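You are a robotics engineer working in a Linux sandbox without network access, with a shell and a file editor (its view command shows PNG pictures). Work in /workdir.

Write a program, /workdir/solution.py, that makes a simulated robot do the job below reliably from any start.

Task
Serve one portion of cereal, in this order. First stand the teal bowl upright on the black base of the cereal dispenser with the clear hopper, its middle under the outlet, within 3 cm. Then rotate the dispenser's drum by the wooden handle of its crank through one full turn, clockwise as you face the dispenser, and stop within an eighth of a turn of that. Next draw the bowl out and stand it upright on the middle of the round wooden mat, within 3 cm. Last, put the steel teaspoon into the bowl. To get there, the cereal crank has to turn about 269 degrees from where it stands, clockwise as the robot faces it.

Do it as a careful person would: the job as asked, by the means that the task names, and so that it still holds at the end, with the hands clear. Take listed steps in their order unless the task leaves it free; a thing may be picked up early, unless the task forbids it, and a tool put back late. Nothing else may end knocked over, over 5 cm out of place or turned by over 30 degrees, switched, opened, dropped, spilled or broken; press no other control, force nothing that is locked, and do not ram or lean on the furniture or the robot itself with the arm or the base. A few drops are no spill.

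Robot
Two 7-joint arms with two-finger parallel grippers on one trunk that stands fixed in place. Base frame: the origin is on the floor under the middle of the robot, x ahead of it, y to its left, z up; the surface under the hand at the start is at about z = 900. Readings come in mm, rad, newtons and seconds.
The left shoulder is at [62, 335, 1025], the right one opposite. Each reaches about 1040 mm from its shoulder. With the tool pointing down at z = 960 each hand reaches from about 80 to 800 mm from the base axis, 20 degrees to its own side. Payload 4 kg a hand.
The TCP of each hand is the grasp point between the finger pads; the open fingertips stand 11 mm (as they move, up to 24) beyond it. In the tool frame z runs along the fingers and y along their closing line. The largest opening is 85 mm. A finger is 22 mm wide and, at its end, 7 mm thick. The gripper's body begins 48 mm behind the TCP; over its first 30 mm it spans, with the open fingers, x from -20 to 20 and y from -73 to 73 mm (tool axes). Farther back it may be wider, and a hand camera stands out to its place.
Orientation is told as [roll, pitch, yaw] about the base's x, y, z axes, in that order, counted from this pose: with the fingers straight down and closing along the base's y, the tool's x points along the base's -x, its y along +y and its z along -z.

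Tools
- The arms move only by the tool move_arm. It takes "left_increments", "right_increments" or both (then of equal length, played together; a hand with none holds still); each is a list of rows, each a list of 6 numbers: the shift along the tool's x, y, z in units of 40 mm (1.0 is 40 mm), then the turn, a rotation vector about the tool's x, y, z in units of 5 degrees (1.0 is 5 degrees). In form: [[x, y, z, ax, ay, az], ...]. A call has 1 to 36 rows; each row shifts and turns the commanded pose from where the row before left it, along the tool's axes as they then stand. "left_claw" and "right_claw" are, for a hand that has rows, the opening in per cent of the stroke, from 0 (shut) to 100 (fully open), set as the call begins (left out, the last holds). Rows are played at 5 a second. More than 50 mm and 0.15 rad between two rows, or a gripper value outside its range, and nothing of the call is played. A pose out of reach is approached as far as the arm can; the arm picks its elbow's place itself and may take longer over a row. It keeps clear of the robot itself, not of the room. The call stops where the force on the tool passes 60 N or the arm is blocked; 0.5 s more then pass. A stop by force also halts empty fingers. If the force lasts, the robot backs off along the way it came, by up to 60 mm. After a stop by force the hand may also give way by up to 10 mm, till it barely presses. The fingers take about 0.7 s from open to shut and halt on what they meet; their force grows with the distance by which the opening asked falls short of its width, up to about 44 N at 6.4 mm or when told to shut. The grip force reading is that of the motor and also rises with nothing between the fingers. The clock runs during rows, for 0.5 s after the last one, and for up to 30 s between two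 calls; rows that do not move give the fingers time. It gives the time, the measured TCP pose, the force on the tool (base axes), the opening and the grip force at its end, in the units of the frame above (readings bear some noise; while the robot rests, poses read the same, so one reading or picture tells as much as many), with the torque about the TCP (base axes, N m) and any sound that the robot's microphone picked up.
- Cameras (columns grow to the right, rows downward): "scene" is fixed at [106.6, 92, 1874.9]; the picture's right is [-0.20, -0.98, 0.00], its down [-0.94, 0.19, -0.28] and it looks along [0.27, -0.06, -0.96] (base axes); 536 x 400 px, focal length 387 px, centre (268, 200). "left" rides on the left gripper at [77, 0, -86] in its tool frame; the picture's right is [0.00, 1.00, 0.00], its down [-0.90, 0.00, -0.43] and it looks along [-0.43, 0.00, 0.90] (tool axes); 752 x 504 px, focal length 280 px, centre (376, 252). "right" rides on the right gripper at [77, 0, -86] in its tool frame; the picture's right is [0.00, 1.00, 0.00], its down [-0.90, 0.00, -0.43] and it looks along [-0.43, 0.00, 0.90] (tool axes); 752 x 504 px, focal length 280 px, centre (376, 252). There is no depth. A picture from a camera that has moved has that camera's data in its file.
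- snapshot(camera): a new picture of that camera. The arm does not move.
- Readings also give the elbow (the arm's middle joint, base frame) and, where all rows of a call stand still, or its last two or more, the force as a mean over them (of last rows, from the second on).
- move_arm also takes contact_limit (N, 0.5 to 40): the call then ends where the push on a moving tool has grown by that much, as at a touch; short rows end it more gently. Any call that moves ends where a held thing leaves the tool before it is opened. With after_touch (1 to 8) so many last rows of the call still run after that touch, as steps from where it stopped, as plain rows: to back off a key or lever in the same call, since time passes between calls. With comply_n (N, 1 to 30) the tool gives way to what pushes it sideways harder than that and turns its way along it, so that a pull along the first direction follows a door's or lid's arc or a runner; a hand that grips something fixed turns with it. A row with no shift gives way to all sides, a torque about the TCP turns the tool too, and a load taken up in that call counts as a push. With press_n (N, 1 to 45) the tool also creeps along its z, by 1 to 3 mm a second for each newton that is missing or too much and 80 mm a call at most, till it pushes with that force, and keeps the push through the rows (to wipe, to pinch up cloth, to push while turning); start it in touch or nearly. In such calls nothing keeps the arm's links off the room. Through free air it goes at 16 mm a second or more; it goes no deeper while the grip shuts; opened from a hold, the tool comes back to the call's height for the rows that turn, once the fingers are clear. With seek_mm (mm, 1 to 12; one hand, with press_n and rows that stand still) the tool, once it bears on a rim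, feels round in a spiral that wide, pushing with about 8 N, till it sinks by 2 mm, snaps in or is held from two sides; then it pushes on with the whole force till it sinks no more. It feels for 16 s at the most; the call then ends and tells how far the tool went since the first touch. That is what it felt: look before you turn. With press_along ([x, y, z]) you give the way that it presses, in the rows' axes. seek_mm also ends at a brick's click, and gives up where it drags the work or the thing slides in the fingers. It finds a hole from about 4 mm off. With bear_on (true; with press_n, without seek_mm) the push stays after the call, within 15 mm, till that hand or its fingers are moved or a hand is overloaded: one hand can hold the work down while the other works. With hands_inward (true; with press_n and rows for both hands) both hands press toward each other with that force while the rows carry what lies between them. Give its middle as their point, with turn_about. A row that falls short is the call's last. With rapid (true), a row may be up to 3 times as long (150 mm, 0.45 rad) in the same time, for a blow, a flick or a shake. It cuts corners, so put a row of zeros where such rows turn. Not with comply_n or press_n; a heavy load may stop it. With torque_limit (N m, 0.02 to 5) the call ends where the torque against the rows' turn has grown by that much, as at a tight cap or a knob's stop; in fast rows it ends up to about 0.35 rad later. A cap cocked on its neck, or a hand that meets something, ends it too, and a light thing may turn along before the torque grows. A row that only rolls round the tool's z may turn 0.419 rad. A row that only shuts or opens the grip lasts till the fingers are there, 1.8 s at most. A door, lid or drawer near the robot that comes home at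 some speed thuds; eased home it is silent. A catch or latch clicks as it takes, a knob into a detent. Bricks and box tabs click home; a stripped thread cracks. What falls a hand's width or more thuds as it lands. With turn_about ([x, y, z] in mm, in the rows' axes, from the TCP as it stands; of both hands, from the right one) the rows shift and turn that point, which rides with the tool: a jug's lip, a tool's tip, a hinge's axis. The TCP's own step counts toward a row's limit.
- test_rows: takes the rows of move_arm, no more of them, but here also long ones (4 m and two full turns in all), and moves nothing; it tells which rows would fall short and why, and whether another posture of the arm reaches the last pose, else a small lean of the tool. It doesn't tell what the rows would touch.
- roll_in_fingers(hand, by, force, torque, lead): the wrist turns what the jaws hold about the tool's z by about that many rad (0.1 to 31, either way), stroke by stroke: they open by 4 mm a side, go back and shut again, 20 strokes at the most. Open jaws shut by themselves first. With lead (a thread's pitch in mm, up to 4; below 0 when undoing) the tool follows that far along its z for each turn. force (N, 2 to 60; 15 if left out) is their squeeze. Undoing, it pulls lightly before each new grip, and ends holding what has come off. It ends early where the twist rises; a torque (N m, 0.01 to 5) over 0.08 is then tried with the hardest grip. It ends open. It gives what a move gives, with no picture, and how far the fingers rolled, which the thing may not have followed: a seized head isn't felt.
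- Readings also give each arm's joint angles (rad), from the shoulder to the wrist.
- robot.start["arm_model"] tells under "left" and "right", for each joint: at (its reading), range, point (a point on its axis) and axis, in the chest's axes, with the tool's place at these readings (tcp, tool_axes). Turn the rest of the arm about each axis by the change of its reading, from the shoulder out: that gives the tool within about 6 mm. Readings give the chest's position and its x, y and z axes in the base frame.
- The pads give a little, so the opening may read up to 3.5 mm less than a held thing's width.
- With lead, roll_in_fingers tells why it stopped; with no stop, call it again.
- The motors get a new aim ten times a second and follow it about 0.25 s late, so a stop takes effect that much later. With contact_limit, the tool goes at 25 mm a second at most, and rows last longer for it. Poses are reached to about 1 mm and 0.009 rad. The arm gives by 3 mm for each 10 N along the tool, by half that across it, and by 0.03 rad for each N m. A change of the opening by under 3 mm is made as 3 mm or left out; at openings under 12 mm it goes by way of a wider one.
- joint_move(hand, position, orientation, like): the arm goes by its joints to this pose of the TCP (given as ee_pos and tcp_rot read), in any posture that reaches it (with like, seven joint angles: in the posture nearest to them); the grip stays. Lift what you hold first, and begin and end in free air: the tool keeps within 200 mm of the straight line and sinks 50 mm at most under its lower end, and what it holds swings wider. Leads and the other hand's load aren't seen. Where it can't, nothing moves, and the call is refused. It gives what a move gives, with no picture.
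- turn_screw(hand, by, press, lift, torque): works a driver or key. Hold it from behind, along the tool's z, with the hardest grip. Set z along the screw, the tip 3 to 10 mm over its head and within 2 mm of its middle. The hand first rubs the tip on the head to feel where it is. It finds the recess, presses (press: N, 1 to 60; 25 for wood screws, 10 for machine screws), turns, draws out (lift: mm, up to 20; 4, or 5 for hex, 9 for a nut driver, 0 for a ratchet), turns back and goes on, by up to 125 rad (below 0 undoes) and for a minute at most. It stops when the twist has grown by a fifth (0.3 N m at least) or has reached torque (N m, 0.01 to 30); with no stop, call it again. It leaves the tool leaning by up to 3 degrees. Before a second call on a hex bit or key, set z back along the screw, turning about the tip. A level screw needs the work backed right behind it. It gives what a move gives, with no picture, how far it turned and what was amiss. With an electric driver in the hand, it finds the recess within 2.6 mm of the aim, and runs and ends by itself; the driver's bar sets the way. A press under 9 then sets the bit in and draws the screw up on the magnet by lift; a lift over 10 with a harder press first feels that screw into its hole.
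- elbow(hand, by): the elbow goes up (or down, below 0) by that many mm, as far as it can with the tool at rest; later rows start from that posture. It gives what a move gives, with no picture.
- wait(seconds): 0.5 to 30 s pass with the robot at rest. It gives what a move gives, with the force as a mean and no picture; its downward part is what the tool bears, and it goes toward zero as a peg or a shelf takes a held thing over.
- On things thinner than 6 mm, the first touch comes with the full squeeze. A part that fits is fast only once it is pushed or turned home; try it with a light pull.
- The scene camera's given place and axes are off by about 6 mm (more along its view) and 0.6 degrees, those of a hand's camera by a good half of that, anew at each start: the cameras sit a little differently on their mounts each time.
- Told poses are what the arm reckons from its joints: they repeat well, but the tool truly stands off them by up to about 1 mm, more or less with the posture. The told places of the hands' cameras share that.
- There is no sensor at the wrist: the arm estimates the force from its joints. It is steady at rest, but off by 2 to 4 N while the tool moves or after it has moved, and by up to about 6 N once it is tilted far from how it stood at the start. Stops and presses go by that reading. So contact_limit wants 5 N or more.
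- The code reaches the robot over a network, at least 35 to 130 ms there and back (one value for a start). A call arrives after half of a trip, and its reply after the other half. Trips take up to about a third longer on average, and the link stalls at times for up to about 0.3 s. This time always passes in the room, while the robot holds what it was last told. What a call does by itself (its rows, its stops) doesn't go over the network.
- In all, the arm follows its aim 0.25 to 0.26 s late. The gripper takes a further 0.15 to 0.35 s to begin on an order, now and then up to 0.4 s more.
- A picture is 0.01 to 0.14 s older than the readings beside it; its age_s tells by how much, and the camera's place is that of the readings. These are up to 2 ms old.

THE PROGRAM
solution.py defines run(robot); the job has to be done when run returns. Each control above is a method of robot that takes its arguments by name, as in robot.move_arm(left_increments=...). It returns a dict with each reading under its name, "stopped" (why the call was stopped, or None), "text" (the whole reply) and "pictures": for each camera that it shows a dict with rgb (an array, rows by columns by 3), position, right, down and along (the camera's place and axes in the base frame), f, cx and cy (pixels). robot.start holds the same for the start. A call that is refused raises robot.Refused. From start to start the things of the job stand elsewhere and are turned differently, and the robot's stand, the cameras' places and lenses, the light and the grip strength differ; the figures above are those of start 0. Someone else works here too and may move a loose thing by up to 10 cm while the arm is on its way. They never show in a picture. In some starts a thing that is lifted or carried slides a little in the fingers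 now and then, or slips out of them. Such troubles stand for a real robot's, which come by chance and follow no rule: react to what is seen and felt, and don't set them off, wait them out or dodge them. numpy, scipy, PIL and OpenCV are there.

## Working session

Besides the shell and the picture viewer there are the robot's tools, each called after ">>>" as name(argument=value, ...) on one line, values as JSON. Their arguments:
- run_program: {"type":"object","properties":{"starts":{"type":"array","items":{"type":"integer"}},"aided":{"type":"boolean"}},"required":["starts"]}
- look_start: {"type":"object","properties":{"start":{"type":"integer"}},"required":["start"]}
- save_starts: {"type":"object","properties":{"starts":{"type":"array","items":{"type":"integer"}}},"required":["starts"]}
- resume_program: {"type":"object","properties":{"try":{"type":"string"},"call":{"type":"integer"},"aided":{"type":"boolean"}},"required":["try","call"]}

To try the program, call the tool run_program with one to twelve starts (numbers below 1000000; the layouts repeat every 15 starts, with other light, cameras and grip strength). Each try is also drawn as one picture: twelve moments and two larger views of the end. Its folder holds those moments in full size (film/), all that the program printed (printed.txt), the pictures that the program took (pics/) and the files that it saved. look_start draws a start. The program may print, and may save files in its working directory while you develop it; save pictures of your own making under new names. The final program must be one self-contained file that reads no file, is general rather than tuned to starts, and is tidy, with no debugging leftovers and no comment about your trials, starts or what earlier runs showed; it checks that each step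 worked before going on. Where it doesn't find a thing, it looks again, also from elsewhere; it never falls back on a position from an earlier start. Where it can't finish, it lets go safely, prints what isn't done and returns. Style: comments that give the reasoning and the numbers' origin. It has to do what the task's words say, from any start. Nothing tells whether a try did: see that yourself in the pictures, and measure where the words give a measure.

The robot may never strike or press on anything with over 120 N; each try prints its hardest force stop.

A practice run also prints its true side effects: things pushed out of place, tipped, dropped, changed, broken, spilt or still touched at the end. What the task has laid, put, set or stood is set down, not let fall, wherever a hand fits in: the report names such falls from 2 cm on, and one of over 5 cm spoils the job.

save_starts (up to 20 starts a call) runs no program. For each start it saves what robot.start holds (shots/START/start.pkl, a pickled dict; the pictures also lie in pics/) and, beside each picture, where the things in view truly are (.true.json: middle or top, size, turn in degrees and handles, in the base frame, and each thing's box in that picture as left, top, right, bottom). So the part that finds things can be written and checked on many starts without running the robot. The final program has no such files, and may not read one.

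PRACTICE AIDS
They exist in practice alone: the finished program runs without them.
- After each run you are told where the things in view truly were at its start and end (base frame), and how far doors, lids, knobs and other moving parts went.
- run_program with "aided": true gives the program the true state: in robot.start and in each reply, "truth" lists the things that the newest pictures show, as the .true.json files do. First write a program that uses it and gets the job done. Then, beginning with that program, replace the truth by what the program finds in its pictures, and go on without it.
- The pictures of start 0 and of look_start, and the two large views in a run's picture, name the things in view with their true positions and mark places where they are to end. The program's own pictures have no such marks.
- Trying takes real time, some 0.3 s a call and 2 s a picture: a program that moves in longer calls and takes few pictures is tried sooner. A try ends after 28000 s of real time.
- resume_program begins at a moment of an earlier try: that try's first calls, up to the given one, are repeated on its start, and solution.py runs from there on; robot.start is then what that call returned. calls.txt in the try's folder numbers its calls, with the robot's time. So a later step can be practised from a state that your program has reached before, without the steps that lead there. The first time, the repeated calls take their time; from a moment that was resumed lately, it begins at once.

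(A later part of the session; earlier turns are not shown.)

>>> run_program(starts=[60,62,63,65,66,68,72,74], aided=true)

```text
start 60: the program ran to its end; ended at 1297 s after 583 calls; force stops 0; side effects: teaspoon was dropped, not set down; teaspoon was let fall 7 cm into its place; picture: runs/013_start60/film.png
truly, at the start (base frame, mm): cereal bowl middle [310.0, 65.0, 930.0], turned 164.0 degrees; spot under the cereal dispenser top [609.0, 20.0, 912.0], turned -90.0 degrees; cereal crank middle [537.0, 1.0, 1063.0], turned to 91.2 degrees (shut 0.0, open 360.0); trivet middle [304.0, 263.0, 905.0], turned -12.0 degrees; teaspoon middle [372.0, -154.0, 903.0], turned -178.0 degrees; crock spigot middle [419.0, -300.0, 1128.0], turned to 0.0 degrees (shut 0.0, open 70.0); water crock middle [549.0, -300.0, 1078.0], turned -90.0 degrees; dish brush middle [289.0, -320.0, 920.0], turned 90.0 degrees; sandwich press switch middle [439.0, 270.0, 928.0], turned to -7.0 degrees (shut -7.0, open 7.0); cereal dispenser middle [627.0, 20.0, 1080.0], turned -90.0 degrees; sandwich press plate middle [553.0, 380.0, 993.0], turned to -0.0 degrees (shut 0.0, open 100.0); water cupboard drawer middle [409.0, -178.0, 771.0], slid to 0.0 (shut 0.0, open 406.0); sandwich press middle [576.0, 380.0, 934.0], turned -90.0 degrees
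truly, at the end (base frame, mm): cereal bowl middle [288.0, 268.0, 940.0], turned -178.0 degrees; spot under the cereal dispenser top [609.0, 20.0, 912.0], turned -90.0 degrees; cereal crank middle [537.0, 21.0, 1082.0], turned to 356.8 degrees (shut 0.0, open 360.0); trivet middle [302.0, 270.0, 905.0], turned -13.0 degrees; teaspoon middle [369.0, 221.0, 909.0], turned -117.0 degrees; crock spigot middle [419.0, -300.0, 1128.0], turned to 0.0 degrees (shut 0.0, open 70.0); water crock middle [549.0, -300.0, 1078.0], turned -90.0 degrees; dish brush middle [289.0, -320.0, 920.0], turned 90.0 degrees; sandwich press switch middle [439.0, 270.0, 928.0], turned to -7.0 degrees (shut -7.0, open 7.0); sandwich press plate middle [553.0, 380.0, 993.0], turned to -0.0 degrees (shut 0.0, open 100.0)
truly, parts that move: cereal crank turns from 0 (shut) to 360 (open) degrees: 91.2 at the start, 91 to 356.8 on the way, 356.8 at the end; crock spigot turns from 0 (shut) to 70 (open) degrees: 0 at the start, 0 to 0 on the way, 0 at the end; sandwich press switch turns from -7 (shut) to 7 (open) degrees: -7 at the start, -7 to -7 on the way, -7 at the end; sandwich press plate turns from 0 (shut) to 100 (open) degrees: -0 at the start, -0 to -0 on the way, -0 at the end; water cupboard drawer slides from 0 (shut) to 406 (open) mm: 0 at the start, 0 to 0 on the way, 0 at the end; door-side garden louvre first slat turns from 0 (shut) to 76 (open) degrees: 35 at the start, 35 to 35 on the way, 35 at the end; snack cupboard drawer slides from 0 (shut) to 406 (open) mm: 0 at the start, 0 to 0 on the way, 0 at the end; door-side garden louvre crank turns from 0 (shut) to 300 (open) degrees: 140 at the start, 140 to 140 on the way, 140 at the end
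Trying to stand the bowl under the outlet: the left arm was stopped (injected slip).
Trying to stand the bowl on the mat: the left arm was stopped (injected slip).
Trying to put the spoon into the bowl: the fingers did not shut on the spoon's handle.
Trying to put the spoon into the bowl: the left arm was stopped (injected slip).
Trying to put the spoon into the bowl: the left arm was stopped (injected slip).
Trying to put the spoon into the bowl: the left arm was stopped (stopped in row 5 (left hand): the held thing left the tool).
Trying to put the spoon into the bowl: the left arm was stopped (stopped in row 1 (left hand): the held thing left the tool).
Trying to put the spoon into the bowl: the left arm was stopped (injected slip).
Trying to put the spoon into the bowl: no way was found that the arms can go.
Trying to put the spoon into the bowl: no way was found that the arms can go.
Trying to put the spoon into the bowl: no way was found that the arms can go.
Trying to put the spoon into the bowl: no way was found that the arms can go.
Not done: put the spoon into the bowl; leave the crank at its full turn.

start 62: the program ran to its end; ended at 1163 s after 544 calls; force stops 0; side effects: none; picture: runs/013_start62/film.png
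truly, at the start (base frame, mm): cereal bowl middle [431.0, 20.0, 930.0], turned -113.0 degrees; spot under the cereal dispenser top [698.0, -80.0, 912.0], turned -90.0 degrees; cereal crank middle [626.0, -98.0, 1063.0], turned to 91.2 degrees (shut 0.0, open 360.0); trivet middle [406.0, 315.0, 905.0], turned 179.0 degrees; teaspoon middle [361.0, -224.0, 903.0], turned -14.0 degrees; crock spigot middle [519.0, -400.0, 1128.0], turned to 0.0 degrees (shut 0.0, open 70.0); dish brush middle [378.0, -420.0, 920.0], turned 90.0 degrees; water crock middle [649.0, -400.0, 1078.0], turned -90.0 degrees; sandwich press switch middle [539.0, 170.0, 928.0], turned to -7.0 degrees (shut -7.0, open 7.0); cereal dispenser middle [716.0, -80.0, 1080.0], turned -90.0 degrees; sandwich press plate middle [653.0, 280.0, 993.0], turned to -0.0 degrees (shut 0.0, open 100.0); water cupboard drawer middle [509.0, -277.0, 771.0], slid to 0.0 (shut 0.0, open 406.0); sandwich press middle [676.0, 280.0, 934.0], turned -90.0 degrees
truly, at the end (base frame, mm): cereal bowl middle [393.0, 315.0, 940.0], turned -125.0 degrees; spot under the cereal dispenser top [698.0, -80.0, 912.0], turned -90.0 degrees; cereal crank middle [626.0, -79.0, 1082.0], turned to 357.7 degrees (shut 0.0, open 360.0); trivet middle [406.0, 315.0, 905.0], turned 179.0 degrees; teaspoon middle [391.0, 261.0, 958.0], turned 60.0 degrees; crock spigot middle [519.0, -400.0, 1128.0], turned to 0.0 degrees (shut 0.0, open 70.0); dish brush middle [378.0, -420.0, 920.0], turned 90.0 degrees; measuring beaker middle [418.0, 480.0, 948.0], turned 90.0 degrees; water crock middle [649.0, -400.0, 1078.0], turned -90.0 degrees
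truly, parts that move: cereal crank turns from 0 (shut) to 360 (open) degrees: 91.2 at the start, 90.9 to 357.7 on the way, 357.7 at the end; crock spigot turns from 0 (shut) to 70 (open) degrees: 0 at the start, 0 to 0 on the way, 0 at the end; sandwich press switch turns from -7 (shut) to 7 (open) degrees: -7 at the start, -7 to -7 on the way, -7 at the end; sandwich press plate turns from 0 (shut) to 100 (open) degrees: -0 at the start, -0 to -0 on the way, -0 at the end; water cupboard drawer slides from 0 (shut) to 406 (open) mm: 0 at the start, 0 to 0 on the way, 0 at the end; snack cupboard drawer slides from 0 (shut) to 406 (open) mm: 0 at the start, 0 to 0 on the way, 0 at the end; ice maker button slides from 0 (shut) to 4 (open) mm: -0 at the start, -0 to -0 on the way, -0 at the end; door-side garden louvre third slat turns from 0 (shut) to 76 (open) degrees: 35 at the start, 35 to 35 on the way, 35 at the end
Trying to stand the bowl under the outlet: the bowl is not where it was seen.
Trying to stand the bowl under the outlet: the left arm was stopped (injected slip).
Trying to stand the bowl on the mat: the left arm was stopped (injected slip).
Trying to put the spoon into the bowl: the left arm was stopped (injected slip).
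Trying to put the spoon into the bowl: the left arm was stopped (injected slip).
Trying to put the spoon into the bowl: the left arm was stopped (stopped in row 10 (left hand): the held thing left the tool).
Trying to put the spoon into the bowl: the left arm was stopped (injected slip).
Trying to put the spoon into the bowl: the left arm was stopped (stopped in row 11 (left hand): the held thing left the tool).
Trying to put the spoon into the bowl: the left arm was stopped (injected slip).
Done.

start 63: the program ran to its end; ended at 1050 s after 534 calls; force stops 0; side effects: none; picture: runs/013_start63/film.png
truly, at the start (base frame, mm): cereal bowl middle [532.0, -49.0, 930.0], turned 93.0 degrees; spot under the cereal dispenser top [742.0, -80.0, 912.0], turned -90.0 degrees; cereal crank middle [670.0, -99.0, 1063.0], turned to 91.2 degrees (shut 0.0, open 360.0); trivet middle [418.0, 142.0, 905.0], turned -64.0 degrees; teaspoon middle [581.0, -233.0, 903.0], turned 160.0 degrees; crock spigot middle [569.0, -400.0, 1128.0], turned to 0.0 degrees (shut 0.0, open 70.0); sandwich press switch middle [589.0, 170.0, 928.0], turned to -7.0 degrees (shut -7.0, open 7.0); dish brush middle [422.0, -420.0, 920.0], turned 90.0 degrees; sandwich press plate middle [703.0, 280.0, 993.0], turned to -0.0 degrees (shut 0.0, open 100.0)
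truly, at the end (base frame, mm): cereal bowl middle [408.0, 158.0, 940.0], turned 69.0 degrees; spot under the cereal dispenser top [742.0, -80.0, 912.0], turned -90.0 degrees; cereal crank middle [670.0, -78.0, 1082.0], turned to 355.7 degrees (shut 0.0, open 360.0); trivet middle [408.0, 157.0, 905.0], turned -67.0 degrees; teaspoon middle [417.0, 113.0, 956.0], turned 115.0 degrees; crock spigot middle [569.0, -400.0, 1128.0], turned to 0.0 degrees (shut 0.0, open 70.0); dish brush middle [422.0, -420.0, 920.0], turned 90.0 degrees; measuring beaker middle [462.0, 480.0, 948.0], turned 90.0 degrees
truly, parts that move: cereal crank turns from 0 (shut) to 360 (open) degrees: 91.2 at the start, 91 to 355.7 on the way, 355.7 at the end; crock spigot turns from 0 (shut) to 70 (open) degrees: 0 at the start, 0 to 0 on the way, 0 at the end; sandwich press switch turns from -7 (shut) to 7 (open) degrees: -7 at the start, -7 to -7 on the way, -7 at the end; sandwich press plate turns from 0 (shut) to 100 (open) degrees: -0 at the start, -0 to -0 on the way, -0 at the end; water cupboard drawer slides from 0 (shut) to 406 (open) mm: 0 at the start, 0 to 0 on the way, 0 at the end; door-side garden louvre second slat turns from 0 (shut) to 76 (open) degrees: 35 at the start, 35 to 35 on the way, 35 at the end; door-side garden louvre first slat turns from 0 (shut) to 76 (open) degrees: 35 at the start, 35 to 35 on the way, 35 at the end; snack cupboard drawer slides from 0 (shut) to 406 (open) mm: 0 at the start, 0 to 0 on the way, 0 at the end
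Trying to stand the bowl on the mat: the left arm was stopped (injected slip).
Trying to stand the bowl on the mat: the left arm was stopped (injected slip).
Trying to put the spoon into the bowl: the right arm was stopped (injected slip).
Trying to put the spoon into the bowl: the left arm was stopped (injected slip).
Trying to put the spoon into the bowl: the left arm was stopped (injected slip).
Trying to put the spoon into the bowl: the bowl has been moved from the mat.
Trying to put the spoon into the bowl: the right arm was stopped (injected slip).
Done.

start 65: the program ran to its end; ended at 866 s after 411 calls; force stops 0; side effects: none; picture: runs/013_start65/film.png
truly, at the start (base frame, mm): cereal bowl middle [285.0, 70.0, 930.0], turned -122.0 degrees; spot under the cereal dispenser top [597.0, -80.0, 912.0], turned -90.0 degrees; cereal crank middle [525.0, -99.0, 1063.0], turned to 91.2 degrees (shut 0.0, open 360.0); trivet middle [281.0, 315.0, 905.0], turned -67.0 degrees; teaspoon middle [240.0, -193.0, 903.0], turned 58.0 degrees; sandwich press switch middle [439.0, 170.0, 928.0], turned to -7.0 degrees (shut -7.0, open 7.0); crock spigot middle [419.0, -400.0, 1128.0], turned to 0.0 degrees (shut 0.0, open 70.0); sandwich press plate middle [553.0, 280.0, 993.0], turned to -0.0 degrees (shut 0.0, open 100.0); cereal dispenser middle [615.0, -80.0, 1080.0], turned -90.0 degrees; sandwich press middle [576.0, 280.0, 934.0], turned -90.0 degrees; water crock middle [549.0, -400.0, 1078.0], turned -90.0 degrees; dish brush middle [277.0, -420.0, 920.0], turned 90.0 degrees; measuring beaker middle [317.0, 480.0, 948.0], turned 90.0 degrees; snack cupboard drawer middle [409.0, 327.0, 771.0], slid to 0.0 (shut 0.0, open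 406.0)
truly, at the end (base frame, mm): cereal bowl middle [289.0, 341.0, 940.0], turned -102.0 degrees; spot under the cereal dispenser top [596.0, -78.0, 912.0], turned -91.0 degrees; cereal crank middle [525.0, -76.0, 1082.0], turned to 356.5 degrees (shut 0.0, open 360.0); trivet middle [289.0, 340.0, 905.0], turned -79.0 degrees; teaspoon middle [281.0, 295.0, 956.0], turned 63.0 degrees; water crock middle [549.0, -400.0, 1078.0], turned -90.0 degrees; sandwich press plate middle [553.0, 280.0, 993.0], turned to -0.0 degrees (shut 0.0, open 100.0); dish brush middle [277.0, -420.0, 920.0], turned 90.0 degrees; measuring beaker middle [317.0, 480.0, 948.0], turned 90.0 degrees; sandwich press switch middle [439.0, 170.0, 928.0], turned to -7.0 degrees (shut -7.0, open 7.0); sandwich press middle [576.0, 280.0, 934.0], turned -90.0 degrees
truly, parts that move: cereal crank turns from 0 (shut) to 360 (open) degrees: 91.2 at the start, 90.4 to 356.5 on the way, 356.5 at the end; sandwich press switch turns from -7 (shut) to 7 (open) degrees: -7 at the start, -7 to -7 on the way, -7 at the end; crock spigot turns from 0 (shut) to 70 (open) degrees: 0 at the start, 0 to 0 on the way, 0 at the end; sandwich press plate turns from 0 (shut) to 100 (open) degrees: -0 at the start, -0 to -0 on the way, -0 at the end; snack cupboard drawer slides from 0 (shut) to 406 (open) mm: 0 at the start, 0 to 0 on the way, 0 at the end; corner garden louvre crank turns from 0 (shut) to 300 (open) degrees: 140 at the start, 140 to 140 on the way, 140 at the end; door-side garden louvre second slat turns from 0 (shut) to 76 (open) degrees: 35 at the start, 35 to 35 on the way, 35 at the end; door-side garden louvre first slat turns from 0 (shut) to 76 (open) degrees: 35 at the start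, 35 to 35 on the way, 35 at the end
Trying to stand the bowl under the outlet: the right arm was stopped (injected slip).
Trying to stand the bowl on the mat: the left arm was stopped (injected slip).
Trying to put the spoon into the bowl: the left arm was stopped (injected slip).
Trying to put the spoon into the bowl: the left arm was stopped (injected slip).
Trying to put the spoon into the bowl: the right arm was stopped (injected slip).
Done.

start 66: the program ran to its end; ended at 1522 s after 672 calls; force stops 0; side effects: teaspoon was dropped, not set down; teaspoon was let fall 7 cm into its place; picture: runs/013_start66/film.png
truly, at the start (base frame, mm): cereal bowl middle [576.0, 21.0, 930.0], turned -47.0 degrees; spot under the cereal dispenser top [783.0, -151.0, 912.0], turned -135.0 degrees; cereal crank middle [719.0, -113.0, 1063.0], turned to 91.2 degrees (shut 0.0, open 360.0); trivet middle [711.0, 136.0, 905.0], turned -39.0 degrees; teaspoon middle [517.0, -137.0, 903.0], turned 31.0 degrees; crock spigot middle [508.0, -226.0, 1128.0], turned to 0.0 degrees (shut 0.0, open 70.0); dish brush middle [316.0, -165.0, 920.0], turned 45.0 degrees; water crock middle [600.0, -317.0, 1078.0], turned -135.0 degrees
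truly, at the end (base frame, mm): cereal bowl middle [709.0, 140.0, 940.0], turned -81.0 degrees; spot under the cereal dispenser top [782.0, -149.0, 912.0], turned -135.0 degrees; cereal crank middle [731.0, -99.0, 1082.0], turned to 360.4 degrees (shut 0.0, open 360.0); trivet middle [712.0, 139.0, 905.0], turned -39.0 degrees; teaspoon middle [687.0, 18.0, 902.0], turned 148.0 degrees; crock spigot middle [508.0, -226.0, 1128.0], turned to 0.0 degrees (shut 0.0, open 70.0); water crock middle [600.0, -317.0, 1078.0], turned -135.0 degrees; dish brush middle [316.0, -165.0, 920.0], turned 45.0 degrees
truly, parts that move: cereal crank turns from 0 (shut) to 360 (open) degrees: 91.2 at the start, 88.4 to 360.5 on the way, 360.4 at the end; crock spigot turns from 0 (shut) to 70 (open) degrees: 0 at the start, 0 to 0 on the way, 0 at the end; left code dial turns from 0 (shut) to 300 (open) degrees: 0 at the start, 0 to 0 on the way, 0 at the end; sandwich press switch turns from -7 (shut) to 7 (open) degrees: -7 at the start, -7 to -7 on the way, -7 at the end; water cupboard drawer slides from 0 (shut) to 406 (open) mm: 0 at the start, 0 to 0 on the way, 0 at the end; door-side garden louvre crank turns from 0 (shut) to 300 (open) degrees: 140 at the start, 140 to 140 on the way, 140 at the end; sandwich press plate turns from 0 (shut) to 100 (open) degrees: -0 at the start, -0 to -0 on the way, -0 at the end; door-side garden louvre first slat turns from 0 (shut) to 76 (open) degrees: 35 at the start, 35 to 35 on the way, 35 at the end
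Trying to stand the bowl on the mat: the left arm was stopped (injected slip).
Trying to stand the bowl on the mat: the left arm was stopped (injected slip).
Trying to put the spoon into the bowl: the fingers did not shut on the spoon's handle.
Trying to put the spoon into the bowl: the left arm was stopped (injected slip).
Trying to put the spoon into the bowl: the left arm was stopped (injected slip).
Trying to put the spoon into the bowl: the left arm was stopped (stopped in row 7 (left hand): the held thing left the tool).
Trying to put the spoon into the bowl: the left arm was stopped (injected slip).
Trying to put the spoon into the bowl: the left arm was stopped (injected slip).
Trying to put the spoon into the bowl: no way was found that the arms can go.
Trying to put the spoon into the bowl: no way was found that the arms can go.
Trying to put the spoon into the bowl: no way was found that the arms can go.
Trying to put the spoon into the bowl: no way was found that the arms can go.
Not done: put the spoon into the bowl; leave the crank at its full turn.

start 68: the program ran to its end; ended at 1604 s after 720 calls; force stops 0; side effects: none; picture: runs/013_start68/film.png
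truly, at the start (base frame, mm): cereal bowl middle [343.0, -101.0, 930.0], turned -138.0 degrees; spot under the cereal dispenser top [610.0, -158.0, 912.0], turned -90.0 degrees; cereal crank middle [538.0, -177.0, 1063.0], turned to 91.2 degrees (shut 0.0, open 360.0); trivet middle [314.0, 189.0, 905.0], turned 26.0 degrees; teaspoon middle [396.0, -270.0, 903.0], turned -6.0 degrees; sandwich press switch middle [489.0, 120.0, 928.0], turned to -7.0 degrees (shut -7.0, open 7.0); cereal dispenser middle [628.0, -158.0, 1080.0], turned -90.0 degrees; crock spigot middle [469.0, -450.0, 1128.0], turned to 0.0 degrees (shut 0.0, open 70.0); sandwich press plate middle [603.0, 230.0, 993.0], turned to -0.0 degrees (shut 0.0, open 100.0); sandwich press middle [626.0, 230.0, 934.0], turned -90.0 degrees; dish brush middle [290.0, -498.0, 920.0], turned 90.0 degrees; water crock middle [599.0, -450.0, 1078.0], turned -90.0 degrees; sandwich press plug middle [838.0, 200.0, 1050.0], turned -90.0 degrees
truly, at the end (base frame, mm): cereal bowl middle [314.0, 188.0, 940.0], turned -132.0 degrees; spot under the cereal dispenser top [610.0, -158.0, 912.0], turned -90.0 degrees; cereal crank middle [538.0, -158.0, 1082.0], turned to 359.6 degrees (shut 0.0, open 360.0); trivet middle [314.0, 189.0, 905.0], turned 25.0 degrees; teaspoon middle [356.0, -64.0, 909.0], turned -147.0 degrees; measuring beaker middle [330.0, 402.0, 948.0], turned 90.0 degrees; water crock middle [599.0, -450.0, 1078.0], turned -90.0 degrees; dish brush middle [290.0, -498.0, 920.0], turned 90.0 degrees; sandwich press plate middle [603.0, 230.0, 993.0], turned to -0.0 degrees (shut 0.0, open 100.0); sandwich press switch middle [489.0, 120.0, 928.0], turned to -7.0 degrees (shut -7.0, open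 7.0)
truly, parts that move: cereal crank turns from 0 (shut) to 360 (open) degrees: 91.2 at the start, 91.2 to 359.6 on the way, 359.6 at the end; sandwich press switch turns from -7 (shut) to 7 (open) degrees: -7 at the start, -7 to -7 on the way, -7 at the end; crock spigot turns from 0 (shut) to 70 (open) degrees: 0 at the start, 0 to 0 on the way, 0 at the end; sandwich press plate turns from 0 (shut) to 100 (open) degrees: -0 at the start, -0 to -0 on the way, -0 at the end; ice maker lid turns from 0 (shut) to 88 (open) degrees: -0 at the start, -0 to -0 on the way, -0 at the end; ice maker button slides from 0 (shut) to 4 (open) mm: -0 at the start, -0 to -0 on the way, -0 at the end; door-side garden louvre third slat turns from 0 (shut) to 76 (open) degrees: 35 at the start, 35 to 35 on the way, 35 at the end; door-side garden louvre second slat turns from 0 (shut) to 76 (open) degrees: 35 at the start, 35 to 35 on the way, 35 at the end
Trying to stand the bowl on the mat: the right arm was stopped (injected slip).
Trying to stand the bowl on the mat: the left arm was stopped (injected slip).
Trying to put the spoon into the bowl: the right arm was stopped (stopped in row 9 (right hand): the held thing left the tool).
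Trying to put the spoon into the bowl: the right arm was stopped (injected slip).
Trying to put the spoon into the bowl: the left arm was stopped (injected slip).
Trying to put the spoon into the bowl: the left arm was stopped (injected slip).
Trying to put the spoon into the bowl: the fingers did not shut on the spoon's handle.
Trying to put the spoon into the bowl: the spoon is not where it was seen.
Trying to put the spoon into the bowl: the spoon is not where it was seen.
Trying to put the spoon into the bowl: the spoon is not where it was seen.
Trying to put the spoon into the bowl: the spoon is not where it was seen.
Trying to put the spoon into the bowl: the spoon is not where it was seen.
Not done: put the spoon into the bowl; leave the crank at its full turn.

start 72: the program ran to its end; ended at 1508 s after 690 calls; force stops 0; side effects: teaspoon was dropped, not set down; teaspoon was let fall 7 cm into its place; picture: runs/013_start72/film.png
truly, at the start (base frame, mm): cereal bowl middle [545.0, -147.0, 930.0], turned -58.0 degrees; cereal crank middle [688.0, -180.0, 1063.0], turned to 91.2 degrees (shut 0.0, open 360.0); trivet middle [517.0, 115.0, 905.0], turned -127.0 degrees; teaspoon middle [525.0, -328.0, 903.0], turned -98.0 degrees; crock spigot middle [619.0, -450.0, 1128.0], turned to 0.0 degrees (shut 0.0, open 70.0); dish brush middle [440.0, -501.0, 920.0], turned 90.0 degrees; sandwich press switch middle [639.0, 120.0, 928.0], turned to -7.0 degrees (shut -7.0, open 7.0); water crock middle [749.0, -450.0, 1078.0], turned -90.0 degrees; sandwich press plate middle [753.0, 230.0, 993.0], turned to -0.0 degrees (shut 0.0, open 100.0); measuring beaker middle [480.0, 399.0, 948.0], turned 90.0 degrees; cereal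 dispenser middle [778.0, -161.0, 1080.0], turned -90.0 degrees; sandwich press middle [776.0, 230.0, 934.0], turned -90.0 degrees
truly, at the end (base frame, mm): cereal bowl middle [506.0, 106.0, 940.0], turned -79.0 degrees; spot under the cereal dispenser top [760.0, -161.0, 912.0], turned -90.0 degrees; cereal crank middle [688.0, -160.0, 1082.0], turned to 357.9 degrees (shut 0.0, open 360.0); trivet middle [517.0, 116.0, 905.0], turned -128.0 degrees; teaspoon middle [538.0, -42.0, 909.0], turned -169.0 degrees; crock spigot middle [619.0, -450.0, 1128.0], turned to 0.0 degrees (shut 0.0, open 70.0); measuring beaker middle [480.0, 399.0, 948.0], turned 90.0 degrees; dish brush middle [440.0, -501.0, 920.0], turned 90.0 degrees
truly, parts that move: cereal crank turns from 0 (shut) to 360 (open) degrees: 91.2 at the start, 91 to 358 on the way, 357.9 at the end; crock spigot turns from 0 (shut) to 70 (open) degrees: 0 at the start, 0 to 0 on the way, 0 at the end; sandwich press switch turns from -7 (shut) to 7 (open) degrees: -7 at the start, -7 to -7 on the way, -7 at the end; sandwich press plate turns from 0 (shut) to 100 (open) degrees: -0 at the start, -0 to -0 on the way, -0 at the end; ice maker lid turns from 0 (shut) to 88 (open) degrees: -0 at the start, -0 to -0 on the way, -0 at the end; water cupboard drawer slides from 0 (shut) to 406 (open) mm: 0 at the start, 0 to 0 on the way, 0 at the end; door-side garden louvre first slat turns from 0 (shut) to 76 (open) degrees: 35 at the start, 35 to 35 on the way, 35 at the end; snack cupboard drawer slides from 0 (shut) to 406 (open) mm: 0 at the start, 0 to 0 on the way, 0 at the end
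Trying to stand the bowl under the outlet: the bowl is not where it was seen.
Trying to stand the bowl on the mat: the right arm was stopped (injected slip).
Trying to stand the bowl on the mat: the right arm was stopped (injected slip).
Trying to put the spoon into the bowl: the right arm was stopped (injected slip).
Trying to put the spoon into the bowl: the left arm was stopped (injected slip).
Trying to put the spoon into the bowl: the left arm was stopped (injected slip).
Trying to put the spoon into the bowl: the spoon is not where it was seen.
Trying to put the spoon into the bowl: the spoon is not where it was seen.
Trying to put the spoon into the bowl: the spoon is not where it was seen.
Trying to put the spoon into the bowl: the spoon is not where it was seen.
Trying to put the spoon into the bowl: the spoon is not where it was seen.
Trying to put the spoon into the bowl: the spoon is not where it was seen.
Trying to put the spoon into the bowl: the spoon is not where it was seen.
Not done: put the spoon into the bowl; leave the crank at its full turn.

start 74: the program ran to its end; ended at 1366 s after 644 calls; force stops 0; side effects: teaspoon was dropped, not set down; teaspoon was let fall 7 cm into its place; picture: runs/013_start74/film.png
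truly, at the start (base frame, mm): cereal bowl middle [513.0, 53.0, 930.0], turned 83.0 degrees; spot under the cereal dispenser top [760.0, -53.0, 912.0], turned -90.0 degrees; cereal crank middle [688.0, -72.0, 1063.0], turned to 91.2 degrees (shut 0.0, open 360.0); trivet middle [510.0, 265.0, 905.0], turned -175.0 degrees; teaspoon middle [530.0, -407.0, 903.0], turned 107.0 degrees; crock spigot middle [619.0, -300.0, 1128.0], turned to 0.0 degrees (shut 0.0, open 70.0); dish brush middle [440.0, -393.0, 920.0], turned 90.0 degrees; water crock middle [749.0, -300.0, 1078.0], turned -90.0 degrees; sandwich press switch middle [639.0, 270.0, 928.0], turned to -7.0 degrees (shut -7.0, open 7.0)
truly, at the end (base frame, mm): cereal bowl middle [495.0, 283.0, 940.0], turned 58.0 degrees; spot under the cereal dispenser top [760.0, -53.0, 912.0], turned -90.0 degrees; cereal crank middle [688.0, -53.0, 1082.0], turned to 358.8 degrees (shut 0.0, open 360.0); trivet middle [506.0, 281.0, 905.0], turned -177.0 degrees; teaspoon middle [547.0, 189.0, 909.0], turned -137.0 degrees; crock spigot middle [619.0, -300.0, 1128.0], turned to 0.0 degrees (shut 0.0, open 70.0); dish brush middle [440.0, -393.0, 920.0], turned 90.0 degrees
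truly, parts that move: cereal crank turns from 0 (shut) to 360 (open) degrees: 91.2 at the start, 90 to 358.8 on the way, 358.8 at the end; crock spigot turns from 0 (shut) to 70 (open) degrees: 0 at the start, 0 to 0 on the way, 0 at the end; sandwich press switch turns from -7 (shut) to 7 (open) degrees: -7 at the start, -7 to -7 on the way, -7 at the end; sandwich press plate turns from 0 (shut) to 100 (open) degrees: -0 at the start, -0 to -0 on the way, -0 at the end; water cupboard drawer slides from 0 (shut) to 406 (open) mm: 0 at the start, 0 to 0 on the way, 0 at the end; door-side garden louvre crank turns from 0 (shut) to 300 (open) degrees: 140 at the start, 140 to 140 on the way, 140 at the end; door-side garden louvre first slat turns from 0 (shut) to 76 (open) degrees: 35 at the start, 35 to 35 on the way, 35 at the end; door-side garden louvre second slat turns from 0 (shut) to 76 (open) degrees: 35 at the start, 35 to 35 on the way, 35 at the end
Trying to stand the bowl under the outlet: the right arm was stopped (injected slip).
Trying to stand the bowl on the mat: the left arm was stopped (injected slip).
Trying to put the spoon into the bowl: the right arm was stopped (stopped in row 20 (right hand): the held thing left the tool).
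Trying to put the spoon into the bowl: the left arm was stopped (injected slip).
Trying to put the spoon into the bowl: the left arm was stopped (injected slip).
Trying to put the spoon into the bowl: the left arm was stopped (stopped in row 9 (left hand): the held thing left the tool).
Trying to put the spoon into the bowl: the left arm was stopped (injected slip).
Trying to put the spoon into the bowl: the spoon is not where it was seen.
Trying to put the spoon into the bowl: the spoon is not where it was seen.
Trying to put the spoon into the bowl: the spoon is not where it was seen.
Trying to put the spoon into the bowl: the spoon is not where it was seen.
Trying to put the spoon into the bowl: the spoon is not where it was seen.
Not done: put the spoon into the bowl; leave the crank at its full turn.
```

```bash
cd /workdir; ls; ls runs | tail -30; wc -l src/*.py; cat mk.sh
```

```text
dev
mk.sh
mont.py
pics
runs
sh.py
shots
solution.py
src
start0
summ.py
007_start20
007_start24
007_start25
008_start30
008_start36
008_start41
008_start44
009_start46
009_start47
009_start48
009_start49
009_start50
009_start51
009_start52
009_start53
009_start54
009_start55
009_start57
009_start58
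010_start51
011_start51
012_start51
013_start60
013_start62
013_start63
013_start65
013_start66
013_start68
013_start72
013_start74
  145 src/a_head.py
  180 src/b1_view.py
  140 src/b2_fit.py
   91 src/b3_spoon.py
  155 src/b4_eyes.py
   27 src/b_stub.py
  230 src/c_arm.py
  755 src/d_job.py
   44 src/x_spoon.py
   31 src/z_debug.py
   58 src/z_exp.py
 1856 total
#!/bin/bash
# usage: mk.sh dev|final
cd /workdir
F="src/a_head.py src/b1_view.py src/b2_fit.py src/b3_spoon.py src/b4_eyes.py src/c_arm.py src/d_job.py"
join() { python - "$@" <<'P'
import sys
print("\n\n\n".join(open(f).read().strip("\n") for f in sys.argv[1:]))
P
}
case $1 in
 dev) join $F src/z_debug.py > solution.py;;
 final) join $F | grep -v '^ *log(' > solution.py;;
esac
[ $1 = exp ] && join $F src/z_debug.py src/z_exp.py > solution.py; true
```

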